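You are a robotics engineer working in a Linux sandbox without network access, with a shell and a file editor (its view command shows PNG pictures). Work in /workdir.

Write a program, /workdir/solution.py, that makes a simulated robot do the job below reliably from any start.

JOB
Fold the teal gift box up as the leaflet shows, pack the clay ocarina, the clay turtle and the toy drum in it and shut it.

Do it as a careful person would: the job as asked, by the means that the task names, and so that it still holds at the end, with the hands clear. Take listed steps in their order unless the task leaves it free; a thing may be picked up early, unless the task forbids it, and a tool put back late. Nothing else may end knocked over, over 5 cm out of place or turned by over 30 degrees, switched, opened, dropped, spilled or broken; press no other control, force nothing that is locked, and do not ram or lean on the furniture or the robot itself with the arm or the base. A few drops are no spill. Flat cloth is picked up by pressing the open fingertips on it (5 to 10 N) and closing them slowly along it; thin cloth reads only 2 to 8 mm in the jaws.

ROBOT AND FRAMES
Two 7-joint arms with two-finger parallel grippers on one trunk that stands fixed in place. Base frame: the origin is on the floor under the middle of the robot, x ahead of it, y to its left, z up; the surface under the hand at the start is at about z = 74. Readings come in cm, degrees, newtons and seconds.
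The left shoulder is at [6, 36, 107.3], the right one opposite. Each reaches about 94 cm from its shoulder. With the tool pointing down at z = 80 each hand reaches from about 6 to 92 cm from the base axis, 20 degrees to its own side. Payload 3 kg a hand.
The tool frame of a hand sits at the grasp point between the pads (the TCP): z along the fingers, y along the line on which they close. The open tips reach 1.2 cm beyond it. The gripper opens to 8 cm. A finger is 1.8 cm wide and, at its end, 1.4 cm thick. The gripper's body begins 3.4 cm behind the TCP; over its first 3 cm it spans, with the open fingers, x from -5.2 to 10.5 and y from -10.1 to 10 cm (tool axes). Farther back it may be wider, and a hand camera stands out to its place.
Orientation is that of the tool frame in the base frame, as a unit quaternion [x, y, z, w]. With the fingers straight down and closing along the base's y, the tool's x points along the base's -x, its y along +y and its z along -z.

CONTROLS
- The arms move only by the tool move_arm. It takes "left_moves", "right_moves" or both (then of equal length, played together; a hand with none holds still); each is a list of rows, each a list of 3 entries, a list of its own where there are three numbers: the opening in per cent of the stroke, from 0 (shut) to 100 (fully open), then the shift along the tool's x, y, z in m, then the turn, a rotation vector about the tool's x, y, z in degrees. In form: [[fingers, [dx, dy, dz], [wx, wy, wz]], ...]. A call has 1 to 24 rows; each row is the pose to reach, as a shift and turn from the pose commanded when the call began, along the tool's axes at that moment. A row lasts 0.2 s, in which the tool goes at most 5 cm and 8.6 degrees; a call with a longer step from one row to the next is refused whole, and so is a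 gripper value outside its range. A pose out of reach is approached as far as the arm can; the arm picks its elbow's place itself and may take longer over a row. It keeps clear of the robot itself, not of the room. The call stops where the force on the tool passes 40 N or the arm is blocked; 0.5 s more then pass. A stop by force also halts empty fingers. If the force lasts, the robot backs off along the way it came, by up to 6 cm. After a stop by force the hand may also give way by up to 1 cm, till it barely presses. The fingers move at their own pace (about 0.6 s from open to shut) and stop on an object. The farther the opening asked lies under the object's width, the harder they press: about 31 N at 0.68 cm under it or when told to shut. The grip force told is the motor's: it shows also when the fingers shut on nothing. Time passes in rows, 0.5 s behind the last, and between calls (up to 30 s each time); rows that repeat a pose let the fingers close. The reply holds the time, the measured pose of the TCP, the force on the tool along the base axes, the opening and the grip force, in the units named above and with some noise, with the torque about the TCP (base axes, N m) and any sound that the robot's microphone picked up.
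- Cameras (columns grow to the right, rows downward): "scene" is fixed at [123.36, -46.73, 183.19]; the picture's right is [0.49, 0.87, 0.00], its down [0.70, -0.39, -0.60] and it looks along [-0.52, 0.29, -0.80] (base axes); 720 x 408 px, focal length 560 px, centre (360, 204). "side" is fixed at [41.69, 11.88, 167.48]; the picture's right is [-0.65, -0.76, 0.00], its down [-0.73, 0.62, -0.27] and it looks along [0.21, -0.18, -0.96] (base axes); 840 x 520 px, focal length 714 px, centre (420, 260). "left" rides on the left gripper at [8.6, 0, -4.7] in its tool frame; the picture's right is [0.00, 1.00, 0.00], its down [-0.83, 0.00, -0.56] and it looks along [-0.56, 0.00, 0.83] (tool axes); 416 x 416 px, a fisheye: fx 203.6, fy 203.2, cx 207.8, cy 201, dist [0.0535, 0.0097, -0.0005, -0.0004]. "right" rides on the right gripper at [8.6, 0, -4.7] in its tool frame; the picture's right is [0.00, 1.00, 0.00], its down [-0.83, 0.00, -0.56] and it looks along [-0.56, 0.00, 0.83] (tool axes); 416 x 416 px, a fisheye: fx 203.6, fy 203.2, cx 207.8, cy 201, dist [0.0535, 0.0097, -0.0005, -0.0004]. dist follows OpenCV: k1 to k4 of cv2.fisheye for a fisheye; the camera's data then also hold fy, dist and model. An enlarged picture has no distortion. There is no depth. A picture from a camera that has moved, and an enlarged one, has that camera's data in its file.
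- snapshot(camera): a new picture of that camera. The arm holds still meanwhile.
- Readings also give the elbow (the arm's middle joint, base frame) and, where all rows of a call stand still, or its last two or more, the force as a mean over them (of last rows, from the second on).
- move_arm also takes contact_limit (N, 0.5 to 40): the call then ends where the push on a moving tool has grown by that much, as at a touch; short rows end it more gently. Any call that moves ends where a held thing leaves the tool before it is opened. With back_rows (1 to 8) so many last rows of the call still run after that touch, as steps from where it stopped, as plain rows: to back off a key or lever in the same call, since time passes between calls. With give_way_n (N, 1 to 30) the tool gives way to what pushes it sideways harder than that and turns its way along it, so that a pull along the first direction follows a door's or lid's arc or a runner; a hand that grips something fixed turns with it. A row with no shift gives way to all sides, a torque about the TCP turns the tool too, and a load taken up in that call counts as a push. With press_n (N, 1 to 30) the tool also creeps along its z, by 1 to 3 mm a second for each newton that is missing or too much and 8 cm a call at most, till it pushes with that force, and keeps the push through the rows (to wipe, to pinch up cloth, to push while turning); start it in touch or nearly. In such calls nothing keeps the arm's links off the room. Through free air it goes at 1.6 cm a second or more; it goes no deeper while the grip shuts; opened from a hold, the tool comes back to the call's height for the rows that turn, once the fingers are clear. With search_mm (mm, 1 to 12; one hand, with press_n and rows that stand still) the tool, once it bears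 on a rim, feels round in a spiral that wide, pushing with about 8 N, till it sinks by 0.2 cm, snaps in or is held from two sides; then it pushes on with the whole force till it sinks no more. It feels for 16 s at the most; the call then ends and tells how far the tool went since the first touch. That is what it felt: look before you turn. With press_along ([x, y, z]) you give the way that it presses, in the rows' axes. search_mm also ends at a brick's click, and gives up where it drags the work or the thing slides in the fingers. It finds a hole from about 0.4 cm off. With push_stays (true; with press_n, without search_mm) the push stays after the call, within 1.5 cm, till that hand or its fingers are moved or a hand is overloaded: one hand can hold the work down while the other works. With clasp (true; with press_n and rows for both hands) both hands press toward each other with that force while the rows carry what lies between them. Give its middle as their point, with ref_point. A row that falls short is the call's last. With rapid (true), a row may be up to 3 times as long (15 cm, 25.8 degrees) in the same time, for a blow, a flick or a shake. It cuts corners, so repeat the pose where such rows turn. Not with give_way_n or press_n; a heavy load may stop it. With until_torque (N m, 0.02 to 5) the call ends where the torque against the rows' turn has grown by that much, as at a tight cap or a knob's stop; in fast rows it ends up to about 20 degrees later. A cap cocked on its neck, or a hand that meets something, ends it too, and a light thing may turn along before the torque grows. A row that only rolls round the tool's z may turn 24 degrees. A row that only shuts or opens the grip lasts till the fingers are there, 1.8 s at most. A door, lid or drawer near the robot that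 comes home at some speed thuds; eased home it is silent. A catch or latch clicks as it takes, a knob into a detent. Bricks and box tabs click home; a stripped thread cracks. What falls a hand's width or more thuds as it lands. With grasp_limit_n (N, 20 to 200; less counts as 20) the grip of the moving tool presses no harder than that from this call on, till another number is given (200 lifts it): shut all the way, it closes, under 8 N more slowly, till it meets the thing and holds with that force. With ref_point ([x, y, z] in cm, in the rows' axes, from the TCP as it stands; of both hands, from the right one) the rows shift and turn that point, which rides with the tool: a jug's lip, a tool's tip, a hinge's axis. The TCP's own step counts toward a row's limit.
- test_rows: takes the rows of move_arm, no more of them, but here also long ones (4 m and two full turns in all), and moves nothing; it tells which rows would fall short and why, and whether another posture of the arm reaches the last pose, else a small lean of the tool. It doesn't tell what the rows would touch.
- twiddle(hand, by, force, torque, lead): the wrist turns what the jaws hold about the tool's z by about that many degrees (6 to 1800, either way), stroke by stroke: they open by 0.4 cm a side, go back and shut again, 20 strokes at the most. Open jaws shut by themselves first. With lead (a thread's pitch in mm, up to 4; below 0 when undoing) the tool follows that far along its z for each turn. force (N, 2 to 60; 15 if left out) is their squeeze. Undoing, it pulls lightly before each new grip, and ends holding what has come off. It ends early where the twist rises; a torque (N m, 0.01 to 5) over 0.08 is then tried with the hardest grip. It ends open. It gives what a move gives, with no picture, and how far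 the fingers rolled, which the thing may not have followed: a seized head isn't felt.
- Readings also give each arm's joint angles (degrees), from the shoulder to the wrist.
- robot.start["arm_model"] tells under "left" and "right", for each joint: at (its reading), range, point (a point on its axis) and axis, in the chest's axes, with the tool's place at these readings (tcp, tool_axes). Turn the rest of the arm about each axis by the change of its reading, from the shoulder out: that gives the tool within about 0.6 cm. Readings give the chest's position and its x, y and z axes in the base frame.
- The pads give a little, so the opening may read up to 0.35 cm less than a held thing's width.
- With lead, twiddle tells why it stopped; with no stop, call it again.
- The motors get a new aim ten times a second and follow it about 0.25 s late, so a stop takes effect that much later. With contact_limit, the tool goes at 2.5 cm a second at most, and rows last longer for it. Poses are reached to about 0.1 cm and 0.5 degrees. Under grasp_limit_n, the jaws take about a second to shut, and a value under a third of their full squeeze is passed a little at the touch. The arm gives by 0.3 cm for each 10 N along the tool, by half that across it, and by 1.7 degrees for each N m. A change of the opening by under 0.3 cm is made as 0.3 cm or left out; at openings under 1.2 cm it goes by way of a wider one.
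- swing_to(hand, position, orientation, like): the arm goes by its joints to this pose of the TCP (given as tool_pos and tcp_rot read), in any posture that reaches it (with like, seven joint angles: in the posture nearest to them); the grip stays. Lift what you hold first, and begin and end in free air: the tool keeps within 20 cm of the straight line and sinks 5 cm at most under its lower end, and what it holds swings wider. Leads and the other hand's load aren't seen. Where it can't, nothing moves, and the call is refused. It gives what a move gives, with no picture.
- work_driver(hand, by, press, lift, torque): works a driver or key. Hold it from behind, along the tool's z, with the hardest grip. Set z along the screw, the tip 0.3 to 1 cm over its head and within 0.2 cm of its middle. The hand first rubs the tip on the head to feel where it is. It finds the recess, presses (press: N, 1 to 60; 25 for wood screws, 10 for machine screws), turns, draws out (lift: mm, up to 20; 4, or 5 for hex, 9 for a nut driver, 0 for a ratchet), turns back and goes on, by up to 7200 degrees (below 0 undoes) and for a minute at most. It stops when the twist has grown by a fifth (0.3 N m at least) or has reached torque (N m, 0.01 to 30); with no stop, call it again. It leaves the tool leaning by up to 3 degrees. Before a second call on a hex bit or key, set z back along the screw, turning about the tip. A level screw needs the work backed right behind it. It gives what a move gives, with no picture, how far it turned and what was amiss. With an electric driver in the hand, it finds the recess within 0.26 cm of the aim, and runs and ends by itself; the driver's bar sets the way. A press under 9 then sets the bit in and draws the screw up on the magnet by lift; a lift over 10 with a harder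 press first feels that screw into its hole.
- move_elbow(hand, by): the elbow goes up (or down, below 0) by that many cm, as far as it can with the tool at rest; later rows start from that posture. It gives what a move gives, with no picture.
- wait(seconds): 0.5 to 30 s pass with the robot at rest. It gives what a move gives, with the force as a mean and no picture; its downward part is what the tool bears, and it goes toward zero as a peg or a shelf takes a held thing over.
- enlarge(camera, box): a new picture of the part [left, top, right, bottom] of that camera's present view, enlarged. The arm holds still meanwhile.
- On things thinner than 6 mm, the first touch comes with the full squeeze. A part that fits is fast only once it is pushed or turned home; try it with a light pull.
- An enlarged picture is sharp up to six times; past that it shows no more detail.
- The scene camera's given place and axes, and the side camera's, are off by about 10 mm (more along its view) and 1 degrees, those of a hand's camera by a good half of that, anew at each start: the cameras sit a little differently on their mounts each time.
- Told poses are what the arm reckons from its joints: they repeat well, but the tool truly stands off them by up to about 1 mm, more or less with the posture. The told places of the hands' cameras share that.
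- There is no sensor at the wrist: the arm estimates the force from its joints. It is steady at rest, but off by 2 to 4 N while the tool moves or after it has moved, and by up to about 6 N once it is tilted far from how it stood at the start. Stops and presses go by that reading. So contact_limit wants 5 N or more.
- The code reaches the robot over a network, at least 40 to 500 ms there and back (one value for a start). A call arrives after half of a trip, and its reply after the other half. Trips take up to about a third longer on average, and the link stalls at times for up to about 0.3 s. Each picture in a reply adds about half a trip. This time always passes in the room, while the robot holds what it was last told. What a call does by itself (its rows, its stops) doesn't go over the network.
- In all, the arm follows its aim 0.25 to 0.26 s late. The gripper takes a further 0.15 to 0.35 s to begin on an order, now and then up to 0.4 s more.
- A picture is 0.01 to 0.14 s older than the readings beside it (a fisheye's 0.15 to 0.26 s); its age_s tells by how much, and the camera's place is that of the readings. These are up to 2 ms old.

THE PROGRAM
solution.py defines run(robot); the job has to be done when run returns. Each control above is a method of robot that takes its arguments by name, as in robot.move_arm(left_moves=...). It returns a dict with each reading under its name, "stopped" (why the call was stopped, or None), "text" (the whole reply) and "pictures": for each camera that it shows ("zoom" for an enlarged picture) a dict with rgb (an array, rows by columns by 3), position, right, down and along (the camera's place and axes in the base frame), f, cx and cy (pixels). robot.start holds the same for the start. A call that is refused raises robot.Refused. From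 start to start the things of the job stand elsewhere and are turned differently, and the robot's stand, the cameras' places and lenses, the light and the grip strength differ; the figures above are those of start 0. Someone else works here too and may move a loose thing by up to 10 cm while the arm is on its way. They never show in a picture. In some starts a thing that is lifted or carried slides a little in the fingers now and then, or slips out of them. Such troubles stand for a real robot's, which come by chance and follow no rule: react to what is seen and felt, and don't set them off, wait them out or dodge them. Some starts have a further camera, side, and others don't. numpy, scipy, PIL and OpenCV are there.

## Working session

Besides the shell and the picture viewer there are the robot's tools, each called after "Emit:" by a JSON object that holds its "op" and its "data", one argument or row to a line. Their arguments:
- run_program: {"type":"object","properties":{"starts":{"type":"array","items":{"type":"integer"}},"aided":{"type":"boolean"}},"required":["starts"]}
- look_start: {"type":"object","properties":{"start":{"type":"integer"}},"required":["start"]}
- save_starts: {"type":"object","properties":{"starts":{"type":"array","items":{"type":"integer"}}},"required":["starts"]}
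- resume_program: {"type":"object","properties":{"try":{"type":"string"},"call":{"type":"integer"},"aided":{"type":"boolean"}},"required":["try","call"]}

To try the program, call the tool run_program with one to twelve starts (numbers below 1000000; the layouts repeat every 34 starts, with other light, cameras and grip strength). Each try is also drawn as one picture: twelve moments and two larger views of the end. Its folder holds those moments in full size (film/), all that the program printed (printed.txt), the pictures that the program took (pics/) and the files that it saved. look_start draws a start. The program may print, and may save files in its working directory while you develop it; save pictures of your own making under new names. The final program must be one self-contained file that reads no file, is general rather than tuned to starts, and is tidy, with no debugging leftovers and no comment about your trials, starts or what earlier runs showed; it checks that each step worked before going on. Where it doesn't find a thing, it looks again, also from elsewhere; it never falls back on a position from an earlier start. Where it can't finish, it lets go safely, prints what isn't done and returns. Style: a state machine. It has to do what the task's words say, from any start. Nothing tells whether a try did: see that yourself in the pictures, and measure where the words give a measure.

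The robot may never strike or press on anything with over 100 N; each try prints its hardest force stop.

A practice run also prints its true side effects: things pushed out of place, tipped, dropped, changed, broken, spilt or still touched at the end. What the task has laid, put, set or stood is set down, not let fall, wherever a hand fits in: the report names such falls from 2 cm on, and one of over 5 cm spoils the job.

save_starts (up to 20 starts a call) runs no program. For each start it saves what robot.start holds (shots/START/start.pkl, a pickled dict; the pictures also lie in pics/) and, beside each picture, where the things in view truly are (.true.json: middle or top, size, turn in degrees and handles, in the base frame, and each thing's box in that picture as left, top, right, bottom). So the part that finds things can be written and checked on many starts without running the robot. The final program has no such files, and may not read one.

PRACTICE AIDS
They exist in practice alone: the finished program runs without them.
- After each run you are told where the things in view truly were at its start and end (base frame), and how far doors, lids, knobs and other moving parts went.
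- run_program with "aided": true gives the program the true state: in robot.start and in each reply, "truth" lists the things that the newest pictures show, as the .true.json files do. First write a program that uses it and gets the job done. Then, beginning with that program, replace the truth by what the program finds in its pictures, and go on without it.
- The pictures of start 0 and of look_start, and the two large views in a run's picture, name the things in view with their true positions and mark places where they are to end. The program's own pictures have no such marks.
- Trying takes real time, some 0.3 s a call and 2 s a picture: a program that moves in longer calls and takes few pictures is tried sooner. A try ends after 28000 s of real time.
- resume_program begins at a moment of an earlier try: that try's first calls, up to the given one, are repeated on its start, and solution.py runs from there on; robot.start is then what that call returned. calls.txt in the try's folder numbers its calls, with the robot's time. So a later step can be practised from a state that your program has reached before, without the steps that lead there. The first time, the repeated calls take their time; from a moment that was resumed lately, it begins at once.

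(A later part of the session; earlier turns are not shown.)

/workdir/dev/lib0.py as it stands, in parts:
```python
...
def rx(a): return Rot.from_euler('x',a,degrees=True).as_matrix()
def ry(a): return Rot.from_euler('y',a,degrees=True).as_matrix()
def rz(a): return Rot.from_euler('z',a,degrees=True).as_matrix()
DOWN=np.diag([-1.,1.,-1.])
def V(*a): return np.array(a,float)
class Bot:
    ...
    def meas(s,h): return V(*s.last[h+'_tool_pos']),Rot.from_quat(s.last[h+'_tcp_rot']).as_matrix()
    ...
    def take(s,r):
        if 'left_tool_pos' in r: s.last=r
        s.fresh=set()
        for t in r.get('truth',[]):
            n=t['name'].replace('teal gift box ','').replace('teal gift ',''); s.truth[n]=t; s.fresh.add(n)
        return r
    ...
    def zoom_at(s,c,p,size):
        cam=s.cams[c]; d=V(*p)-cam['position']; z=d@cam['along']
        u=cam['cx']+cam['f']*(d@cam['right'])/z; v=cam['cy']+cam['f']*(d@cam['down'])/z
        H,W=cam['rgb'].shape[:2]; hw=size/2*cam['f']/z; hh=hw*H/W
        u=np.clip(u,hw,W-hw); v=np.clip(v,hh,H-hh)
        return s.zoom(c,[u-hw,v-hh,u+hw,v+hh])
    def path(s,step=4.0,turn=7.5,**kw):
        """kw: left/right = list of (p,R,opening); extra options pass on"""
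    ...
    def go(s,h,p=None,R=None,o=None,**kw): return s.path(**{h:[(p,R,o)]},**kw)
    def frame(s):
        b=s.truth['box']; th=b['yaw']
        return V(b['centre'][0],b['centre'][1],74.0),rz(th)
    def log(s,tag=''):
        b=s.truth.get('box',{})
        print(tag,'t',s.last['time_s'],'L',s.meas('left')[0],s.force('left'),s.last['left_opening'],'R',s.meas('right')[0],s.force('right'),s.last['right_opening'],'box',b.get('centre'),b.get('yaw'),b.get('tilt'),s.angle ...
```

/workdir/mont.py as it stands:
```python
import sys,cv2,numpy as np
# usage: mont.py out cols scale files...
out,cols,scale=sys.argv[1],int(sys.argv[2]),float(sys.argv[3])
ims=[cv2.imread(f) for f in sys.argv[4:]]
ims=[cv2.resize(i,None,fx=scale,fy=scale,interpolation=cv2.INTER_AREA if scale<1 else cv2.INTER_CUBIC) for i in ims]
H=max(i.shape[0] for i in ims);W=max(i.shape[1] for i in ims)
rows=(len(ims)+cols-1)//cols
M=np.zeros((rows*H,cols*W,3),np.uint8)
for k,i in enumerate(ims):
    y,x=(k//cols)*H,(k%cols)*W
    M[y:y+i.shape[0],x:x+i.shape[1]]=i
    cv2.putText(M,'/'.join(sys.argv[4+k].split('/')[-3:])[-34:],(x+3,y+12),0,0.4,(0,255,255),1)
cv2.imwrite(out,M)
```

Emit:
{"op": "run_program", "data": {
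  "starts": [25],
  "aided": true
}}

```text
start 25: the program ran to its end; ended at 25 s after 24 calls; force stops 0; side effects: none; picture: runs/004_start25/film.png
truly, at the start (base frame, cm): teal gift box middle [46.8, -8.3, 74.1], turned -80.0 degrees; clay ocarina middle [81.4, 6.2, 75.1], turned -26.0 degrees; teal gift box inside top [47.0, -8.3, 74.3], turned -80.0 degrees; clay turtle middle [67.4, 13.1, 75.1], turned -11.0 degrees; toy drum middle [41.9, 10.4, 75.1], turned 178.0 degrees; leaflet middle [59.0, 32.2, 87.3], turned 1.0 degrees; teal gift box right side middle [48.5, -18.4, 74.1], turned to -0.0 degrees (shut 90.0, open 0.0); teal gift box right back ear middle [58.1, -16.8, 74.1], turned to 0.0 degrees (shut 90.0, open 0.0); teal gift box left back ear middle [54.6, 3.4, 74.1], turned to 0.0 degrees (shut 90.0, open 0.0); teal gift box right front ear middle [38.9, -20.0, 74.1], turned to -0.0 degrees (shut 90.0, open 0.0); teal gift box left side middle [45.1, 1.7, 74.1], turned to -0.0 degrees (shut 90.0, open 0.0); teal gift box right lid wing middle [67.3, -14.1, 74.1], turned to 0.0 degrees (shut 90.0, open 0.0); teal gift box back wall middle [56.4, -6.7, 74.1], turned to -0.0 degrees (shut 90.0, open 0.0); teal gift box left lid wing middle [64.3, 3.9, 74.1], turned to 0.0 degrees (shut 90.0, open 0.0); teal gift box front wall middle [37.2, -10.0, 74.1], turned to -0.0 degrees (shut 90.0, open 0.0); teal gift box left front ear middle [35.5, 0.1, 74.1], turned to -0.0 degrees (shut 90.0, open 0.0)
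truly, at the end (base frame, cm): teal gift box middle [46.8, -8.3, 74.1], turned -80.0 degrees; clay ocarina middle [81.4, 6.2, 75.1], turned -26.0 degrees; teal gift box inside top [47.0, -8.3, 74.3], turned -80.0 degrees; clay turtle middle [67.4, 13.1, 75.1], turned -11.0 degrees; toy drum middle [41.9, 10.4, 75.1], turned 178.0 degrees; teal gift box front wall middle [37.2, -10.0, 74.1], turned to -0.0 degrees (shut 90.0, open 0.0); teal gift box wall top middle [34.4, -10.4, 74.1], turned to -0.0 degrees (shut 90.0, open 0.0); teal gift box inner wall middle [31.6, -10.9, 74.1], turned to 0.0 degrees (shut 90.0, open 0.0); teal gift box left front ear middle [35.5, 0.1, 74.1], turned to -0.0 degrees (shut 90.0, open 0.0); teal gift box right front ear middle [38.9, -20.0, 74.1], turned to -0.0 degrees (shut 90.0, open 0.0); teal gift box left side middle [45.1, 1.7, 74.1], turned to -0.0 degrees (shut 90.0, open 0.0); teal gift box right side middle [48.5, -18.4, 74.1], turned to -0.0 degrees (shut 90.0, open 0.0); teal gift box back wall middle [56.4, -6.7, 74.1], turned to -0.0 degrees (shut 90.0, open 0.0); teal gift box left back ear middle [54.6, 3.4, 74.1], turned to 0.0 degrees (shut 90.0, open 0.0); teal gift box right back ear middle [58.1, -16.8, 74.1], turned to 0.0 degrees (shut 90.0, open 0.0); teal gift box lid middle [65.5, -5.1, 74.1], turned to 0.0 degrees (shut 90.0, open 0.0)
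truly, parts that move: teal gift box right side turns from 90 (shut) to 0 (open) degrees: -0 at the start, -0 to -0 on the way, -0 at the end; teal gift box right back ear turns from 90 (shut) to 0 (open) degrees: 0 at the start, 0 to 0 on the way, 0 at the end; teal gift box left back ear turns from 90 (shut) to 0 (open) degrees: 0 at the start, 0 to 0 on the way, 0 at the end; teal gift box right front ear turns from 90 (shut) to 0 (open) degrees: -0 at the start, -0 to -0 on the way, -0 at the end; teal gift box left side turns from 90 (shut) to 0 (open) degrees: -0 at the start, -0 to -0 on the way, -0 at the end; teal gift box right lid wing turns from 90 (shut) to 0 (open) degrees: 0 at the start, 0 to 0 on the way, 0 at the end; teal gift box back wall turns from 90 (shut) to 0 (open) degrees: -0 at the start, -0 to -0 on the way, -0 at the end; teal gift box left lid wing turns from 90 (shut) to 0 (open) degrees: 0 at the start, 0 to 0 on the way, 0 at the end
[ 52.69  -7.38 104.06] [ 0. -0. -1.]
{'position': array([ 52.78,  -7.37, 104.11]), 'right': array([-0.18,  0.98, -0.  ]), 'down': array([0.98, 0.18, 0.  ]), 'along': array([ 0., -0., -1.]), 'f': 195.4, 'cx': 207.4, 'cy': 207.8, 'age_s': 0.18} (416, 416, 3)
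[ 35.98 -10.33  94.11] [ 0. -0. -1.]
{'position': array([ 36.  , -10.33,  94.11]), 'right': array([-0.18,  0.98, -0.  ]), 'down': array([0.98, 0.18, 0.  ]), 'along': array([ 0., -0., -1.]), 'f': 195.4, 'cx': 207.4, 'cy': 207.8, 'age_s': 0.182} (416, 416, 3)
{'position': array([ 36.  , -10.33,  94.11]), 'right': array([-0.18,  0.98, -0.  ]), 'down': array([0.98, 0.18, 0.  ]), 'along': array([ 0., -0., -1.]), 'f': 730.8, 'cx': 414.4, 'cy': 415.8, 'age_s': 0.186} (416, 416, 3)
{'position': array([ 36.  , -10.33,  94.11]), 'right': array([-0.18,  0.98, -0.  ]), 'down': array([0.98, 0.18, 0.  ]), 'along': array([ 0., -0., -1.]), 'f': 730.8, 'cx': -0.7, 'cy': 415.8, 'age_s': 0.156} (416, 416, 3)
[55.7  -6.87 94.08] [ 0. -0. -1.]
{'position': array([55.7 , -6.88, 94.09]), 'right': array([-0.18,  0.98, -0.  ]), 'down': array([0.98, 0.18, 0.  ]), 'along': array([ 0., -0., -1.]), 'f': 195.4, 'cx': 207.4, 'cy': 207.8, 'age_s': 0.162} (416, 416, 3)
[62.21 -5.73 94.09] [ 0. -0. -1.]
{'position': array([62.21, -5.73, 94.09]), 'right': array([-0.18,  0.98, -0.  ]), 'down': array([0.98, 0.18, 0.  ]), 'along': array([ 0., -0., -1.]), 'f': 195.4, 'cx': 207.4, 'cy': 207.8, 'age_s': 0.184} (416, 416, 3)
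 t 12.1 L [ 40.44  28.43 121.37] [-1.7 -1.7 -1.5] 8.01 R [66.59 -4.82 85.27] [1.2 1.4 0.5] 8.01 box [46.8, -8.3, 74.1] -80.0 0 {}
```

```bash
cd /workdir; ls runs/004_start25/pics/*zoom*.png; python3 mont.py v/a.png 3 1.5 $(ls runs/004_start25/pics/*zoom*.png | head -6); python3 mont.py v/b.png 2 1.2 $(ls runs/004_start25/pics/*zoom*.png | tail -6)
```

```text
runs/004_start25/pics/004_zoom.png
runs/004_start25/pics/008_zoom.png
runs/004_start25/pics/009_zoom.png
runs/004_start25/pics/010_zoom.png
runs/004_start25/pics/013_zoom.png
runs/004_start25/pics/017_zoom.png
runs/004_start25/pics/019_zoom.png
runs/004_start25/pics/020_zoom.png
runs/004_start25/pics/023_zoom.png
runs/004_start25/pics/024_zoom.png
runs/004_start25/pics/026_zoom.png
runs/004_start25/pics/027_zoom.png
```

View /workdir/v/a.png

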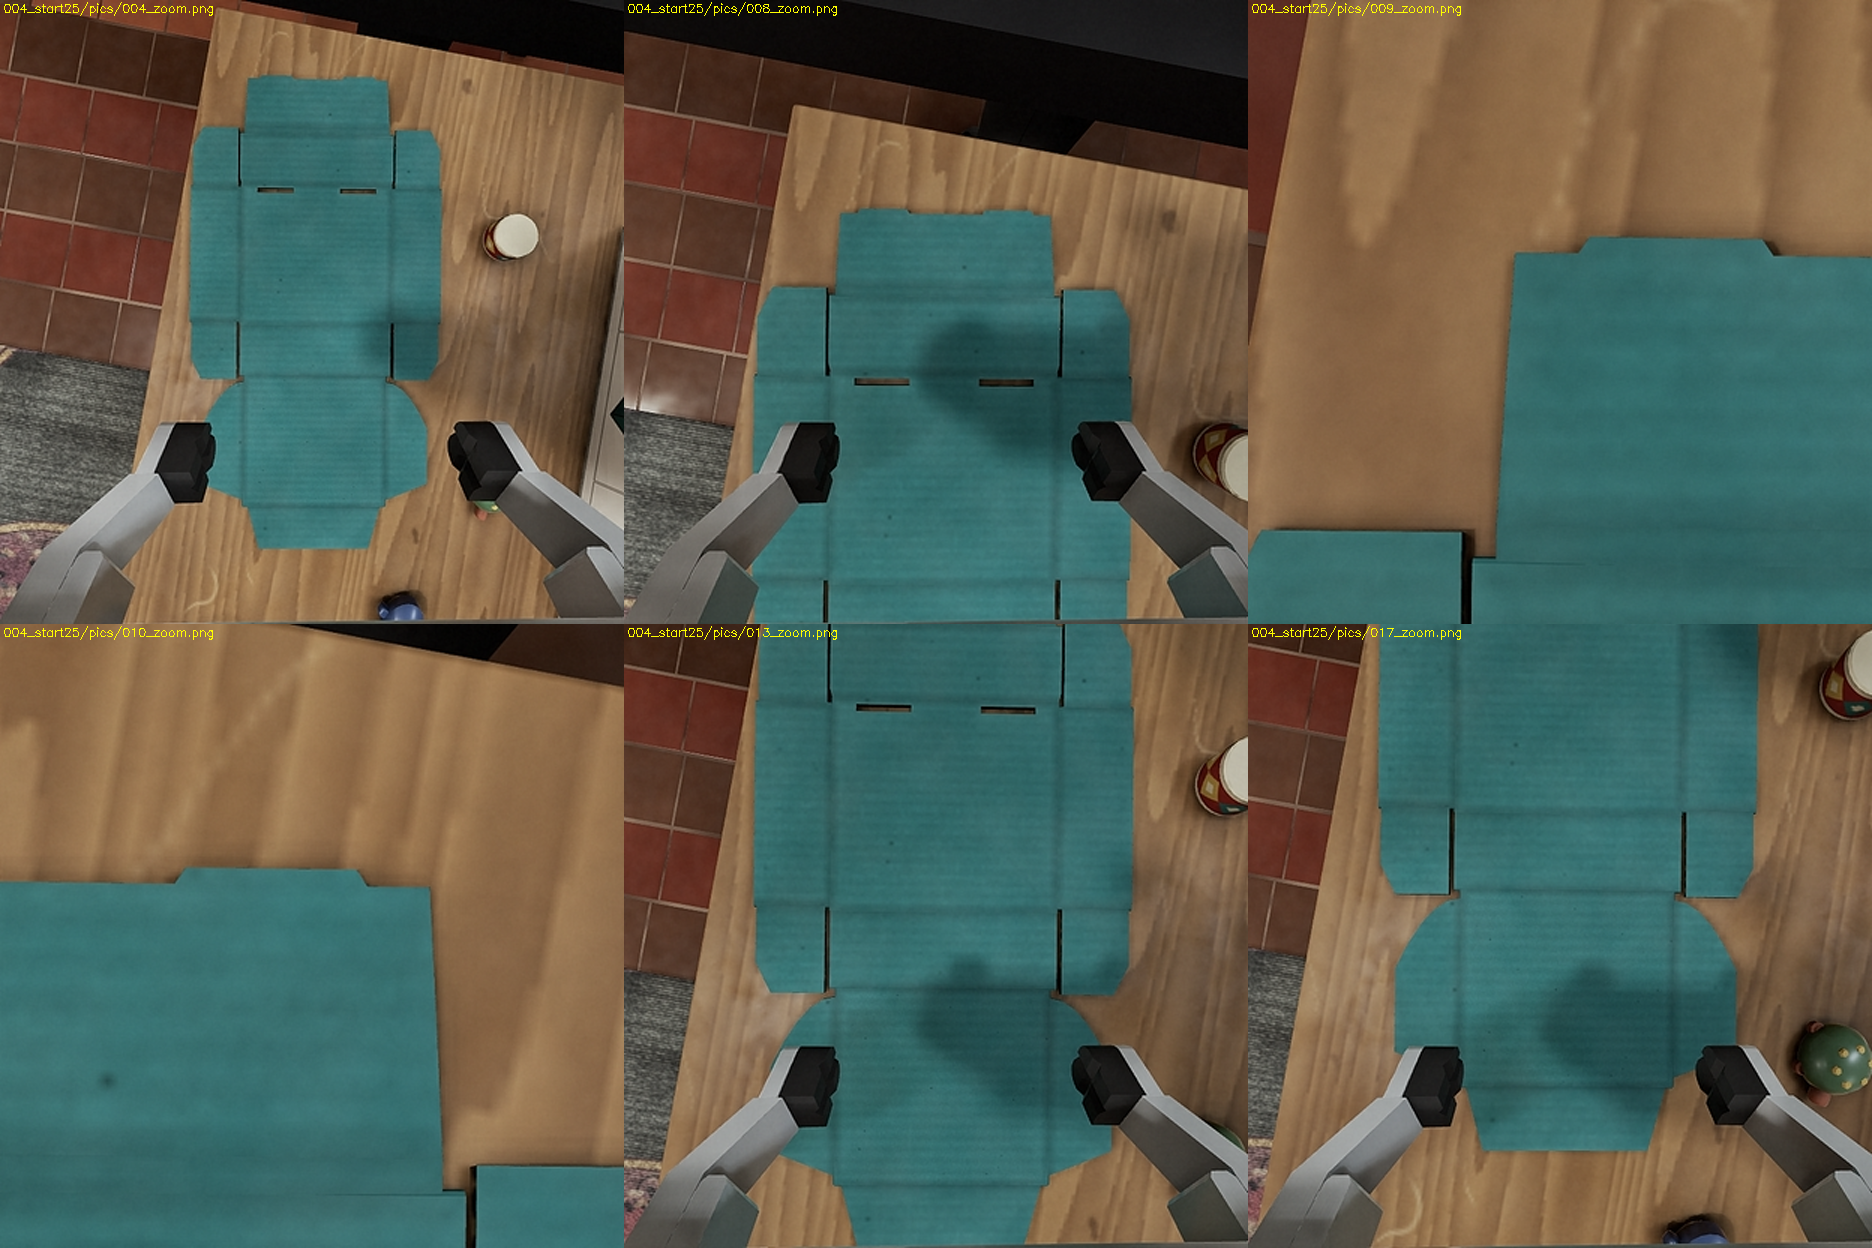

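View /workdir/v/b.png

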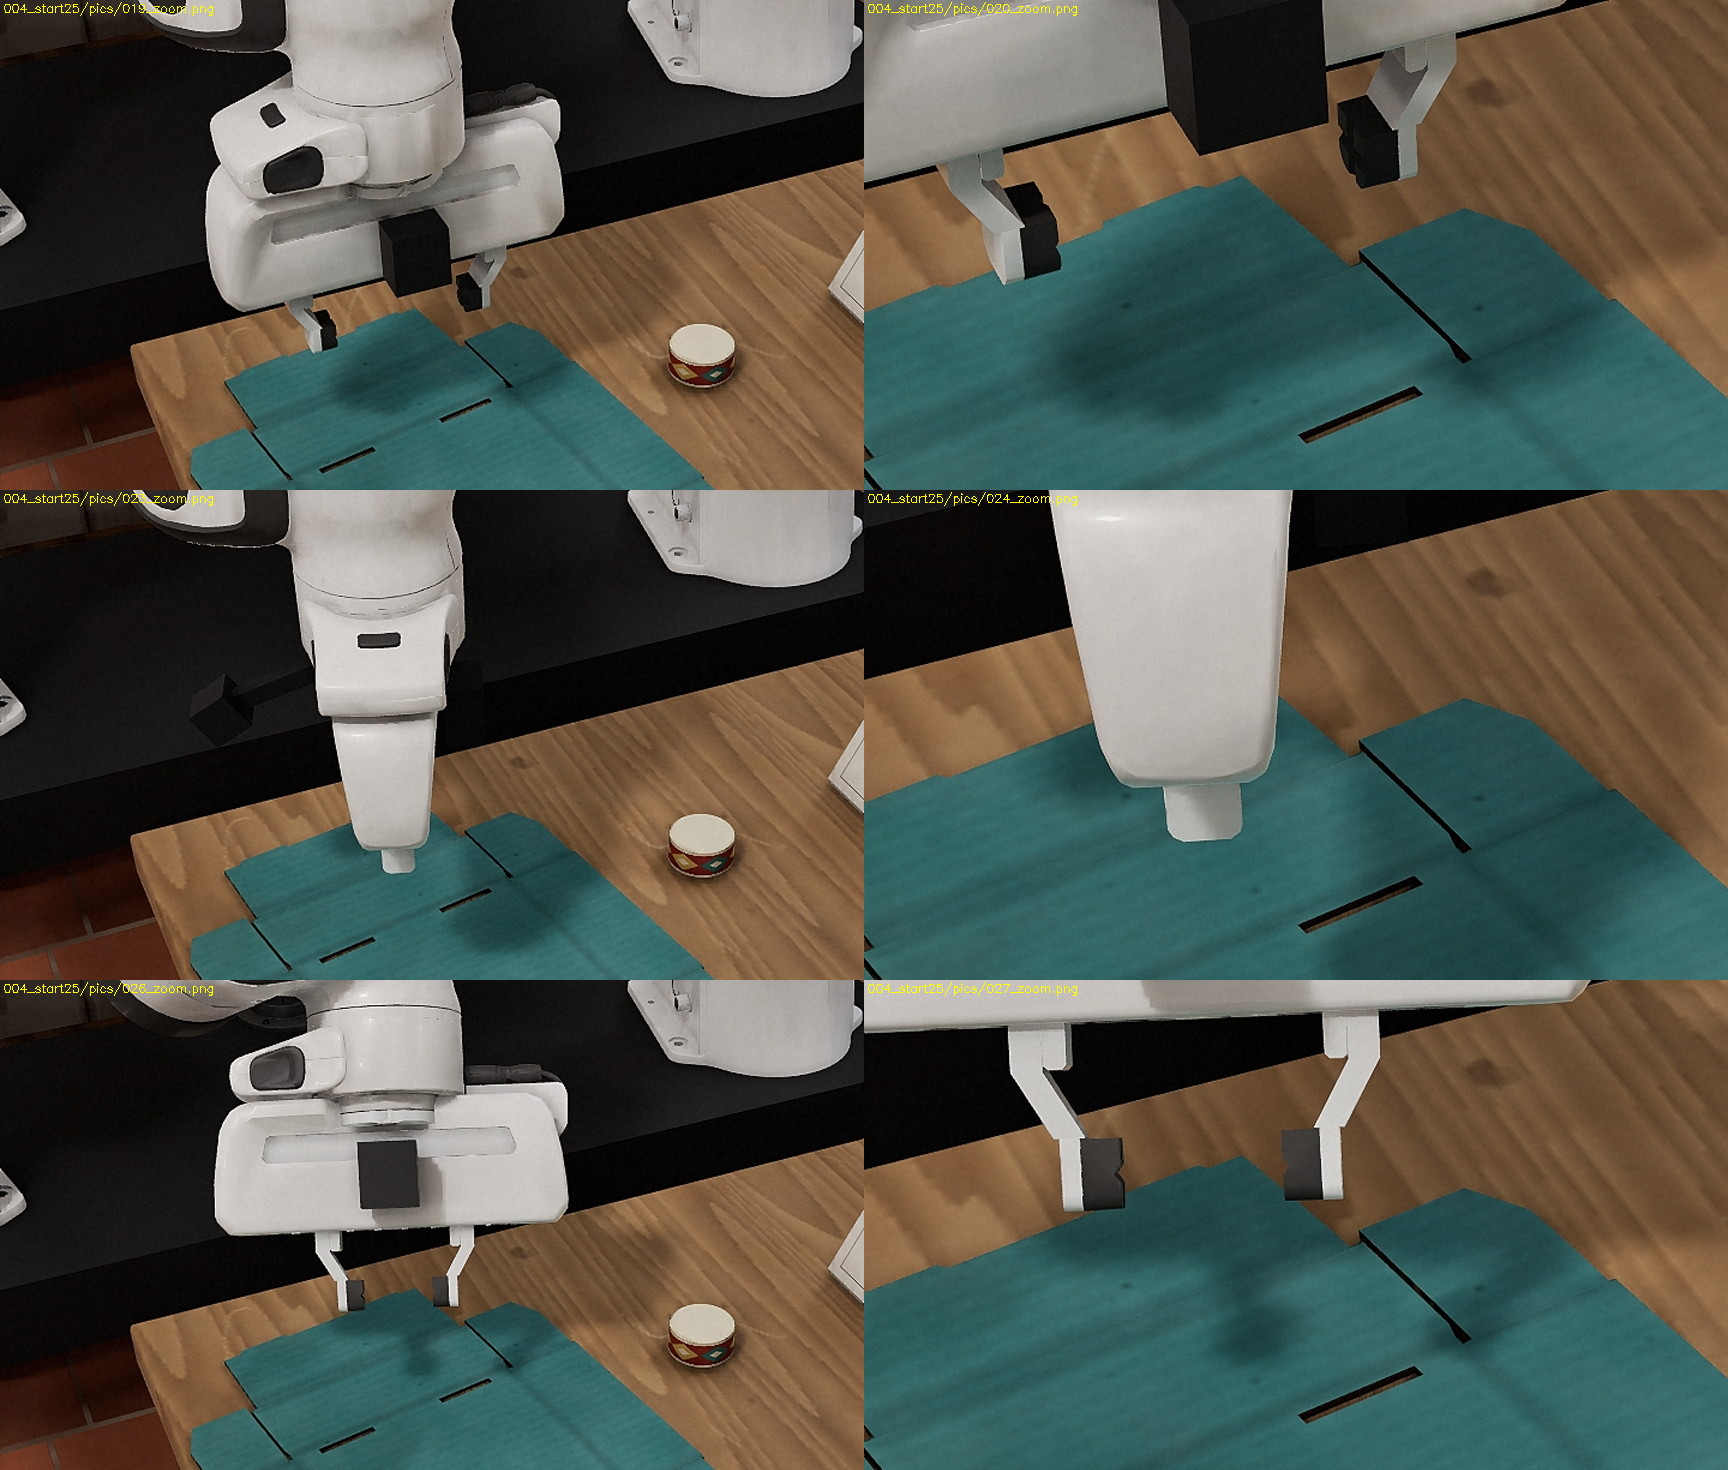

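```bash
cd /workdir; cat >> dev/lib0.py <<'E'
def tool(xdir,lean=0,side=0):
    """box-frame orientation: fingers down, tool x toward heading xdir; top of the hand leans by `lean` toward tool x and by `side` toward tool y"""
    R=rz(xdir-180)@DOWN
    return R@ry(-lean)@rx(side)
E
cat > dev/e2.py <<'E'
def run(robot):
    B=Bot(robot); B.cams=robot.start['pictures']
    c,F=B.frame()
    W=lambda *p:c+F@V(*p)
    RL=F@tool(180,15); RR=F@tool(0,0)
    print(RL,RR)
    B.path(left=[(B.cmd['left'][0]+V(0,0,8),None,0),(W(-4,0,25),RL,0),(W(-4,0,3),RL,0)],right=[(B.cmd['right'][0]+V(0,0,3),None,0),(W(14.2,0,25),RR,0),(W(14.2,0,3),RR,0)])
    B.log('above')
    B.go('right',W(14.2,0,0.5),contact_limit=5,step=0.3); B.log('touch table')
    B.take(robot.wait(seconds=0.5)); B.log()
    B.go('left',W(-4,0,0.5),contact_limit=5,step=0.3); B.log('touch card')
    B.path(left=[(None,)]*4,press_n=10,push_stays=True); B.log('press')
    z0=B.meas('right')[0][2]-74
    B.go('right',W(14.2,0,z0+0.05)); B.log()
    for x in (13.9,13.7,13.6,13.5,13.4):
        B.go('right',W(x,0,z0+0.05)); B.log('x %.1f'%x)
    B.zoom_at('scene',W(10,0,2),20)
    for a in (3,6,10,15,20,30):
        r=4.95
        B.go('right',W(7.65+0.85+r*np.cos(np.radians(a)),0,z0+0.05+r*np.sin(np.radians(a))),step=0.3); B.log('a %d'%a)
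        if a in(10,30): B.zoom_at('scene',W(10,0,2),20); B.log()
E
cat dev/lib0.py dev/e2.py > solution.py
```

```text
(no output)
```

Emit:
{"op": "run_program", "data": {
  "starts": [25],
  "aided": true
}}

```text
start 25: the program ran to its end; ended at 26 s after 20 calls; force stops 0; side effects: gift box is still touched; picture: runs/005_start25/film.png
truly, at the start (base frame, cm): teal gift box middle [46.8, -8.3, 74.1], turned -80.0 degrees; clay ocarina middle [81.4, 6.2, 75.1], turned -26.0 degrees; teal gift box inside top [47.0, -8.3, 74.3], turned -80.0 degrees; clay turtle middle [67.4, 13.1, 75.1], turned -11.0 degrees; toy drum middle [41.9, 10.4, 75.1], turned 178.0 degrees; leaflet middle [59.0, 32.2, 87.3], turned 1.0 degrees; teal gift box right side middle [48.5, -18.4, 74.1], turned to -0.0 degrees (shut 90.0, open 0.0); teal gift box right back ear middle [58.1, -16.8, 74.1], turned to 0.0 degrees (shut 90.0, open 0.0); teal gift box left back ear middle [54.6, 3.4, 74.1], turned to 0.0 degrees (shut 90.0, open 0.0); teal gift box right front ear middle [38.9, -20.0, 74.1], turned to -0.0 degrees (shut 90.0, open 0.0); teal gift box left side middle [45.1, 1.7, 74.1], turned to -0.0 degrees (shut 90.0, open 0.0); teal gift box right lid wing middle [67.3, -14.1, 74.1], turned to 0.0 degrees (shut 90.0, open 0.0); teal gift box back wall middle [56.4, -6.7, 74.1], turned to -0.0 degrees (shut 90.0, open 0.0); teal gift box left lid wing middle [64.3, 3.9, 74.1], turned to 0.0 degrees (shut 90.0, open 0.0); teal gift box front wall middle [37.2, -10.0, 74.1], turned to -0.0 degrees (shut 90.0, open 0.0); teal gift box left front ear middle [35.5, 0.1, 74.1], turned to -0.0 degrees (shut 90.0, open 0.0)
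truly, at the end (base frame, cm): teal gift box middle [46.9, -8.4, 74.1], turned -80.0 degrees; clay ocarina middle [81.4, 6.2, 75.1], turned -26.0 degrees; teal gift box inside top [47.1, -8.4, 74.3], turned -80.0 degrees; clay turtle middle [67.4, 13.1, 75.1], turned -11.0 degrees; toy drum middle [41.9, 10.4, 75.1], turned 178.0 degrees; teal gift box right side middle [48.6, -18.5, 74.2], turned to 1.0 degrees (shut 90.0, open 0.0); teal gift box left side middle [45.2, 1.7, 74.2], turned to 0.0 degrees (shut 90.0, open 0.0); teal gift box front wall middle [37.3, -10.0, 74.2], turned to 0.0 degrees (shut 90.0, open 0.0); teal gift box right front ear middle [39.0, -20.1, 74.2], turned to 0.0 degrees (shut 90.0, open 0.0); teal gift box right back ear middle [58.2, -16.8, 74.2], turned to 0.0 degrees (shut 90.0, open 0.0); teal gift box back wall middle [56.5, -6.8, 74.1], turned to 0.0 degrees (shut 90.0, open 0.0); teal gift box left front ear middle [35.6, 0.0, 74.2], turned to 0.0 degrees (shut 90.0, open 0.0); teal gift box left back ear middle [54.8, 3.3, 74.2], turned to 0.0 degrees (shut 90.0, open 0.0); teal gift box wall top middle [34.5, -10.5, 74.2], turned to -0.0 degrees (shut 90.0, open 0.0); teal gift box inner wall middle [31.7, -11.0, 74.2], turned to -0.0 degrees (shut 90.0, open 0.0); teal gift box lid middle [65.6, -5.2, 74.2], turned to -0.0 degrees (shut 90.0, open 0.0)
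truly, parts that move: teal gift box right side turns from 90 (shut) to 0 (open) degrees: -0 at the start, -0 to 2.2 on the way, 1 at the end; teal gift box right back ear turns from 90 (shut) to 0 (open) degrees: 0 at the start, 0 to 0 on the way, 0 at the end; teal gift box left back ear turns from 90 (shut) to 0 (open) degrees: 0 at the start, 0 to 0 on the way, 0 at the end; teal gift box right front ear turns from 90 (shut) to 0 (open) degrees: -0 at the start, -0 to -0 on the way, 0 at the end; teal gift box left side turns from 90 (shut) to 0 (open) degrees: -0 at the start, -0 to -0 on the way, 0 at the end; teal gift box right lid wing turns from 90 (shut) to 0 (open) degrees: 0 at the start, 0 to 0 on the way, 0 at the end; teal gift box back wall turns from 90 (shut) to 0 (open) degrees: -0 at the start, -0 to -0 on the way, 0 at the end; teal gift box left lid wing turns from 90 (shut) to 0 (open) degrees: 0 at the start, 0 to 0 on the way, 0 at the end
 box [46.8, -8.3, 74.1] -80.0 0 {}
STOP stopped in row 6 (left hand): the force on the tool changed by as much as was asked; the commanded pose now lies on the row's line, as far along as the tool got
touch card t 10.8 L [46.05 -4.35 75.72] [-0.2  0.4 -0.1] 0.0 R [ 49.23 -22.29  75.27] [-0.3  1.   0.9] 0.0 box [46.8, -8.3, 74.1] -80.0 0 {}
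press t 12.3 L [46.16 -4.42 75.7 ] [-2.6  3.4  9. ] 0.0 R [ 49.22 -22.28  75.28] [-0.4  1.1  0.9] 0.0 box [46.9, -8.4, 74.1] -80.0 0 {}
 t 13.3 L [46.16 -4.43 75.7 ] [-2.5  3.3  8.9] 0.0 R [ 49.22 -22.28  75.28] [-0.5  1.   1. ] 0.0 box [46.9, -8.4, 74.1] -80.0 0 {}
x 13.9 t 14.2 L [46.16 -4.43 75.7 ] [-2.4  3.   8.8] 0.0 R [ 49.21 -22.02  75.32] [-1.2  1.2  0.8] 0.0 box [46.9, -8.4, 74.1] -80.0 0 {}
x 13.7 t 15.2 L [46.17 -4.43 75.7 ] [-2.5  3.1  8.8] 0.0 R [ 49.21 -21.83  75.34] [-0.5 -1.1  0.7] 0.0 box [46.9, -8.4, 74.1] -80.0 0 {}
x 13.6 t 16.1 L [46.17 -4.43 75.7 ] [-2.5  3.1  8.9] 0.0 R [ 49.21 -21.82  75.35] [ 1.  -3.3  0.2] 0.0 box [46.9, -8.4, 74.1] -80.0 0 {}
x 13.5 t 17.0 L [46.17 -4.43 75.7 ] [-2.3  3.3  8.7] 0.0 R [ 49.21 -21.82  75.35] [ 0.  -5.4  0.7] 0.0 box [46.9, -8.4, 74.1] -80.0 0 {}
x 13.4 t 18.0 L [46.17 -4.41 75.7 ] [-2.4  4.   9.1] 0.0 R [ 49.21 -21.79  75.35] [ 1.  -7.9  0.7] 0.0 box [46.9, -8.4, 74.1] -80.0 0 {}
a 3 t 19.3 L [46.17 -4.4  75.7 ] [-2.5  4.3  9. ] 0.0 R [ 49.17 -21.8   75.53] [ 1.6 -5.6 -0.2] 0.0 box [46.9, -8.4, 74.1] -80.0 0 {'right side': 2.2}
a 6 t 20.2 L [46.17 -4.4  75.7 ] [-2.6  4.   9.4] 0.0 R [ 49.13 -21.52  75.85] [-1.7  1.2  0.7] 0.0 box [46.9, -8.4, 74.1] -80.0 0 {'right side': 1.0}
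a 10 t 21.4 L [46.18 -4.42 75.7 ] [-2.2  3.3  8.6] 0.0 R [ 49.06 -21.49  76.2 ] [-0.6  2.  -0.8] 0.0 box [46.9, -8.4, 74.1] -80.0 0 {'right side': 1.0}
 t 21.4 L [46.18 -4.42 75.7 ] [-2.2  3.3  8.6] 0.0 R [ 49.06 -21.49  76.2 ] [-0.6  2.  -0.8] 0.0 box [46.9, -8.4, 74.1] -80.0 0 {'right side': 1.0}
a 15 t 22.9 L [46.18 -4.42 75.7 ] [-2.   3.3  8.9] 0.0 R [ 49.12 -21.39  76.58] [ 0.1  1.8 -0.8] 0.0 box [46.9, -8.4, 74.1] -80.0 0 {'right side': 1.0}
a 20 t 24.0 L [46.18 -4.43 75.7 ] [-1.9  3.1  8.6] 0.0 R [ 49.12 -21.29  77.03] [-0.6  0.9 -1.2] 0.0 box [46.9, -8.4, 74.1] -80.0 0 {'right side': 1.0}
a 30 t 25.4 L [46.18 -4.43 75.7 ] [-2.   3.1  8.7] 0.0 R [ 48.98 -20.91  77.81] [ 0.  -0.3  0.2] 0.0 box [46.9, -8.4, 74.1] -80.0 0 {'right side': 1.0}
 t 25.4 L [46.18 -4.43 75.7 ] [-2.   3.1  8.7] 0.0 R [ 48.98 -20.91  77.81] [ 0.  -0.3  0.2] 0.0 box [46.9, -8.4, 74.1] -80.0 0 {'right side': 1.0}
```

```bash
cd /workdir; head -14 runs/005_start25/printed.txt | cut -c1-170; python3 mont.py v/a.png 2 1.0 $(ls runs/005_start25/pics/*zoom*.png | head -2) runs/005_start25/film/08* runs/005_start25/film/11*
```

```text
[[-0.17  0.98  0.04]
 [ 0.95  0.17 -0.25]
 [-0.26  0.   -0.97]] [[ 0.17 -0.98  0.  ]
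 [-0.98 -0.17  0.  ]
 [ 0.    0.   -1.  ]]
above t 5.1 L [46.05 -4.38 76.95] [-0.3 -0.1 -0.2] 0.0 R [ 49.24 -22.27  76.99] [-1.   0.6  0.7] 0.0 box [46.8, -8.3, 74.1] -80.0 0 {}
STOP stopped in row 8 (right hand): the force on the tool changed by as much as was asked; the commanded pose now lies on the row's line, as far along as the tool got
touch table t 7.5 L [46.07 -4.34 76.95] [-0.8 -0.1 -0.8] 0.0 R [ 49.23 -22.29  75.27] [-0.5  0.8  1.9] 0.0 box [46.8, -8.3, 74.1] -80.0 0 {}
 t 8.8 L [46.07 -4.34 76.96] [-0.7 -0.3 -0.8] 0.0 R [ 49.23 -22.29  75.27] [-0.3  1.1  1. ] 0.0 box [46.8, -8.3, 74.1] -80.0 0 {}
STOP stopped in row 6 (left hand): the force on the tool changed by as much as was asked; the commanded pose now lies on the row's line, as far along as the tool got
touch card t 10.8 L [46.05 -4.35 75.72] [-0.2  0.4 -0.1] 0.0 R [ 49.23 -22.29  75.27] [-0.3  1.   0.9] 0.0 box [46.8, -8.3, 74.1] -80.0 0 {}
press t 12.3 L [46.16 -4.42 75.7 ] [-2.6  3.4  9. ] 0.0 R [ 49.22 -22.28  75.28] [-0.4  1.1  0.9] 0.0 box [46.9, -8.4, 74.1] -80.0 0 {}
 t 13.3 L [46.16 -4.43 75.7 ] [-2.5  3.3  8.9] 0.0 R [ 49.22 -22.28  75.28] [-0.5  1.   1. ] 0.0 box [46.9, -8.4, 74.1] -80.0 0 {}
x 13.9 t 14.2 L [46.16 -4.43 75.7 ] [-2.4  3.   8.8] 0.0 R [ 49.21 -22.02  75.32] [-1.2  1.2  0.8] 0.0 box [46.9, -8.4, 74.1] -80.0 0 {}
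```

View /workdir/v/a.png

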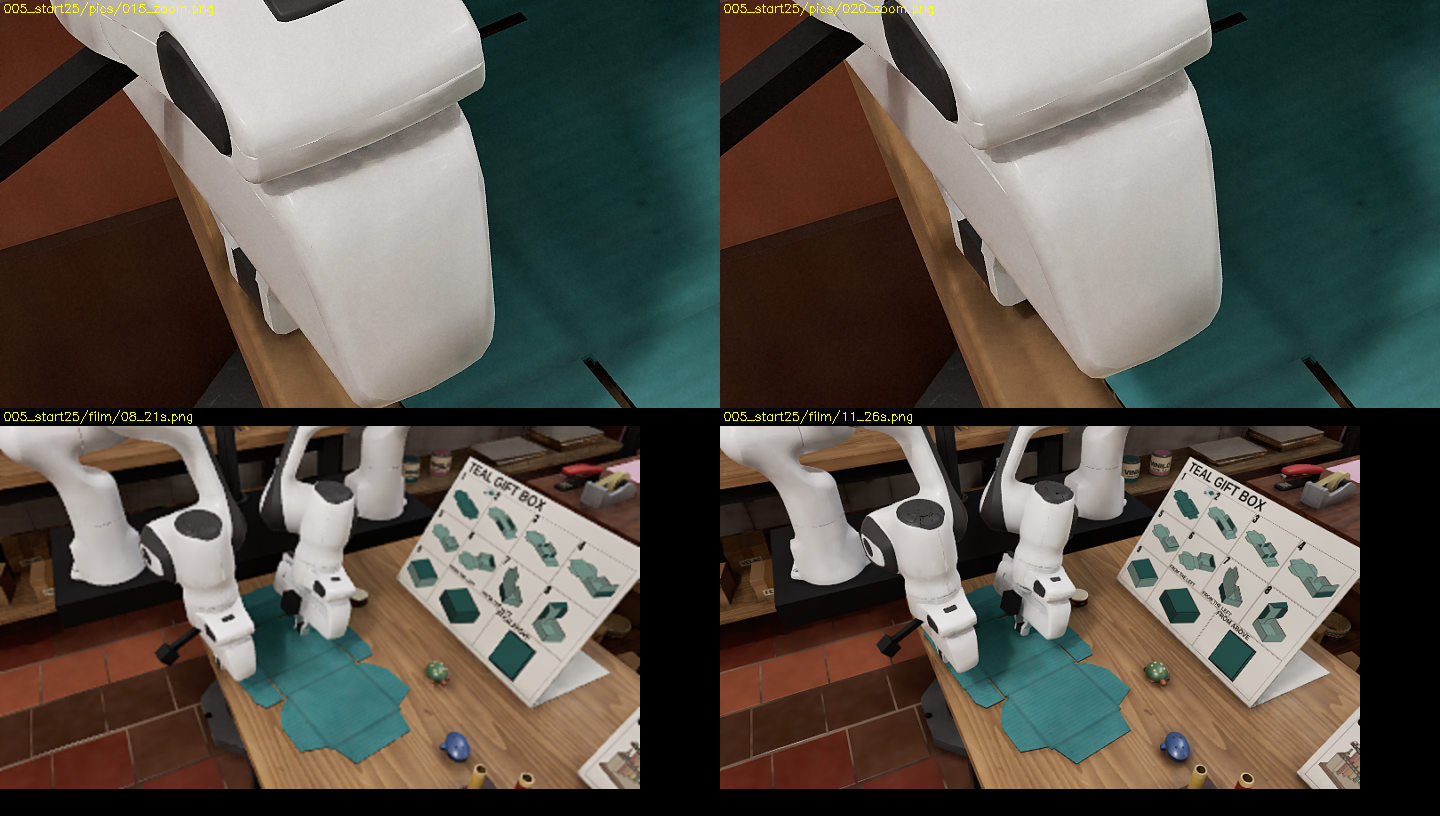

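```bash
cd /workdir; cat > dev/e3.py <<'E'
def run(robot):
    B=Bot(robot); B.cams=robot.start['pictures']
    c,F=B.frame()
    W=lambda *p:c+F@V(*p)
    RL=F@tool(180,20); Rb=tool(270,0,-3.5); RR=F@Rb
    print(Rb)
    # pad corner of the outer finger (tool -y) in tool frame
    k=V(0,-4,1.25)
    T=lambda *p:W(*p)-RR@k
    B.path(left=[(B.cmd['left'][0]+V(0,0,8),None,0),(W(-6,0,25),RL,0),(W(-6,0,3),RL,0)],right=[(B.cmd['right'][0]+V(0,0,3),None,8),(T(13.3,0,25),RR,8),(T(13.3,0,2),RR,8)])
    B.go('left',W(-6,0,0.5),contact_limit=5,step=0.3)
    B.path(left=[(None,)]*4,press_n=10,push_stays=True)
    c,F=B.frame()
    B.go('right',T(13.3,0,-1),contact_limit=5,step=0.3); B.log('touch table')
    z0=(B.meas('right')[0]+RR@k)[2]-74; print(z0)
    for x in (12.8,12.6,12.45):
        B.go('right',T(x,0,z0+0.02)); B.log('x %.1f'%x)
    def arc(a0,a1,r=4.8): B.path(right=[(T(7.65+r*np.cos(np.radians(a)),0,z0+0.02+r*np.sin(np.radians(a))),) for a in np.arange(a0+5,a1+1,5)]); B.log('a %d'%a1)
    arc(0,15); B.zoom_at('scene',W(10,0,2),20)
    arc(15,30); arc(30,45); B.zoom_at('scene',W(10,0,2),20)
    B.go('right',T(14,0,4)); B.log('released')
    B.take(robot.wait(seconds=5)); B.log()
    B.take(robot.wait(seconds=20)); B.log()
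E
cat dev/lib0.py dev/e3.py > solution.py
```

```text
(no output)
```

Emit:
{"op": "run_program", "data": {
  "starts": [25],
  "aided": true
}}

```text
start 25: the program ran to its end; ended at 46 s after 15 calls; force stops 0; side effects: gift box is still touched; picture: runs/006_start25/film.png
truly, at the start (base frame, cm): teal gift box middle [46.8, -8.3, 74.1], turned -80.0 degrees; clay ocarina middle [81.4, 6.2, 75.1], turned -26.0 degrees; teal gift box inside top [47.0, -8.3, 74.3], turned -80.0 degrees; clay turtle middle [67.4, 13.1, 75.1], turned -11.0 degrees; toy drum middle [41.9, 10.4, 75.1], turned 178.0 degrees; leaflet middle [59.0, 32.2, 87.3], turned 1.0 degrees; teal gift box right side middle [48.5, -18.4, 74.1], turned to -0.0 degrees (shut 90.0, open 0.0); teal gift box right back ear middle [58.1, -16.8, 74.1], turned to 0.0 degrees (shut 90.0, open 0.0); teal gift box left back ear middle [54.6, 3.4, 74.1], turned to 0.0 degrees (shut 90.0, open 0.0); teal gift box right front ear middle [38.9, -20.0, 74.1], turned to -0.0 degrees (shut 90.0, open 0.0); teal gift box left side middle [45.1, 1.7, 74.1], turned to -0.0 degrees (shut 90.0, open 0.0); teal gift box right lid wing middle [67.3, -14.1, 74.1], turned to 0.0 degrees (shut 90.0, open 0.0); teal gift box back wall middle [56.4, -6.7, 74.1], turned to -0.0 degrees (shut 90.0, open 0.0); teal gift box left lid wing middle [64.3, 3.9, 74.1], turned to 0.0 degrees (shut 90.0, open 0.0); teal gift box front wall middle [37.2, -10.0, 74.1], turned to -0.0 degrees (shut 90.0, open 0.0); teal gift box left front ear middle [35.5, 0.1, 74.1], turned to -0.0 degrees (shut 90.0, open 0.0)
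truly, at the end (base frame, cm): teal gift box middle [46.9, -8.5, 74.1], turned -80.0 degrees; clay ocarina middle [81.4, 6.2, 75.1], turned -26.0 degrees; teal gift box inside top [47.1, -8.4, 74.3], turned -80.0 degrees; clay turtle middle [67.4, 13.1, 75.1], turned -11.0 degrees; toy drum middle [41.9, 10.4, 75.1], turned 178.0 degrees; teal gift box left side middle [45.2, 1.6, 74.2], turned to 1.1 degrees (shut 90.0, open 0.0); teal gift box right side middle [48.6, -18.5, 74.3], turned to 3.3 degrees (shut 90.0, open 0.0); teal gift box left front ear middle [35.6, 0.0, 74.2], turned to 0.0 degrees (shut 90.0, open 0.0); teal gift box left back ear middle [54.8, 3.2, 74.2], turned to 0.0 degrees (shut 90.0, open 0.0); teal gift box right back ear middle [58.1, -16.9, 74.3], turned to -0.1 degrees (shut 90.0, open 0.0); teal gift box right front ear middle [39.0, -20.1, 74.3], turned to -0.1 degrees (shut 90.0, open 0.0); teal gift box front wall middle [37.3, -10.1, 74.2], turned to 0.4 degrees (shut 90.0, open 0.0); teal gift box back wall middle [56.5, -6.8, 74.2], turned to 0.4 degrees (shut 90.0, open 0.0); teal gift box wall top middle [34.5, -10.5, 74.2], turned to -0.0 degrees (shut 90.0, open 0.0); teal gift box inner wall middle [31.7, -11.0, 74.2], turned to -0.0 degrees (shut 90.0, open 0.0); teal gift box left lid wing middle [64.4, 3.7, 74.2], turned to 0.3 degrees (shut 90.0, open 0.0)
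truly, parts that move: teal gift box right side turns from 90 (shut) to 0 (open) degrees: -0 at the start, -0 to 12.4 on the way, 3.3 at the end; teal gift box right back ear turns from 90 (shut) to 0 (open) degrees: 0 at the start, -0.1 to 0 on the way, -0.1 at the end; teal gift box left back ear turns from 90 (shut) to 0 (open) degrees: 0 at the start, 0 to 0 on the way, 0 at the end; teal gift box right front ear turns from 90 (shut) to 0 (open) degrees: -0 at the start, -0.1 to -0 on the way, -0.1 at the end; teal gift box left side turns from 90 (shut) to 0 (open) degrees: -0 at the start, -0 to 3.7 on the way, 1.1 at the end; teal gift box right lid wing turns from 90 (shut) to 0 (open) degrees: 0 at the start, 0 to 0 on the way, 0 at the end; teal gift box back wall turns from 90 (shut) to 0 (open) degrees: -0 at the start, -0 to 1.2 on the way, 0.4 at the end; teal gift box left lid wing turns from 90 (shut) to 0 (open) degrees: 0 at the start, 0 to 0.3 on the way, 0.3 at the end
[[-0.   -1.   -0.06]
 [-1.    0.    0.  ]
 [ 0.    0.06 -1.  ]]
STOP stopped in row 6 (left hand): the force on the tool changed by as much as was asked; the commanded pose now lies on the row's line, as far along as the tool got
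STOP stopped in row 9 (right hand): the force on the tool changed by as much as was asked; the commanded pose now lies on the row's line, as far along as the tool got
touch table t 10.7 L [45.83 -2.45 75.73] [-1.9  3.3  8. ] 0.0 R [ 48.41 -17.61  75.59] [-1.1  0.2  0.8] 8.01 box [46.9, -8.4, 74.1] -80.0 0 {}
0.09813734383324402
x 12.8 t 11.7 L [45.84 -2.46 75.73] [-2.1  3.4  8.6] 0.0 R [ 48.43 -17.17  75.57] [-0.6  0.4  1.6] 8.01 box [46.9, -8.4, 74.1] -80.0 0 {}
x 12.6 t 12.6 L [45.84 -2.46 75.73] [-1.9  3.5  8.3] 0.0 R [ 48.4  -17.11  75.6 ] [-0.5 -3.7  1. ] 8.01 box [46.9, -8.4, 74.1] -80.0 0 {}
x 12.4 t 13.6 L [45.84 -2.46 75.73] [-2.1  3.6  8.5] 0.0 R [ 48.41 -17.1   75.59] [-0.2 -5.2  1.4] 8.01 box [46.9, -8.4, 74.1] -80.0 0 {}
a 15 t 14.9 L [45.84 -2.43 75.77] [-2.3  4.4  9.2] 0.0 R [ 48.43 -16.99  76.82] [-0.1 -8.2 -0.4] 8.01 box [46.9, -8.4, 74.4] -80.0 2 {'right side': 5.9, 'left side': 2.0, 'back wall': 0.7}
a 30 t 16.6 L [45.84 -2.34 75.79] [-2.   6.   8.8] 0.0 R [ 48.42 -16.71  77.98] [  1.6 -11.7   1.2] 8.01 box [46.9, -8.3, 74.6] -80.0 4 {'right side': 12.4, 'left side': 3.7, 'back wall': 1.2, 'front wall': 0.6}
a 45 t 18.0 L [45.82 -2.42 75.73] [-1.9  4.6  9. ] 0.0 R [ 48.16 -15.46  79.  ] [-1.8  0.9  0.1] 8.01 box [46.9, -8.4, 74.1] -80.0 0 {'right side': 3.3, 'left side': 1.1}
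released t 19.3 L [45.82 -2.43 75.73] [-1.8  4.2  9. ] 0.0 R [ 48.57 -18.34  79.44] [-2.2  1.2  1.5] 8.01 box [46.9, -8.4, 74.1] -80.0 0 {'right side': 3.3, 'left side': 1.1}
 t 25.0 L [45.83 -2.46 75.73] [-1.2  3.6  8.5] 0.0 R [ 48.61 -18.38  79.47] [-2.1  0.5  1.5] 8.01 box [46.9, -8.4, 74.1] -80.0 0 {'right side': 3.3, 'left side': 1.1}
 t 45.8 L [45.83 -2.52 75.73] [-0.2  2.7 10.3] 0.0 R [ 48.62 -18.36  79.47] [-2.2  0.4  1.5] 8.01 box [46.9, -8.5, 74.1] -80.0 0 {'right side': 3.3, 'left side': 1.1}
```

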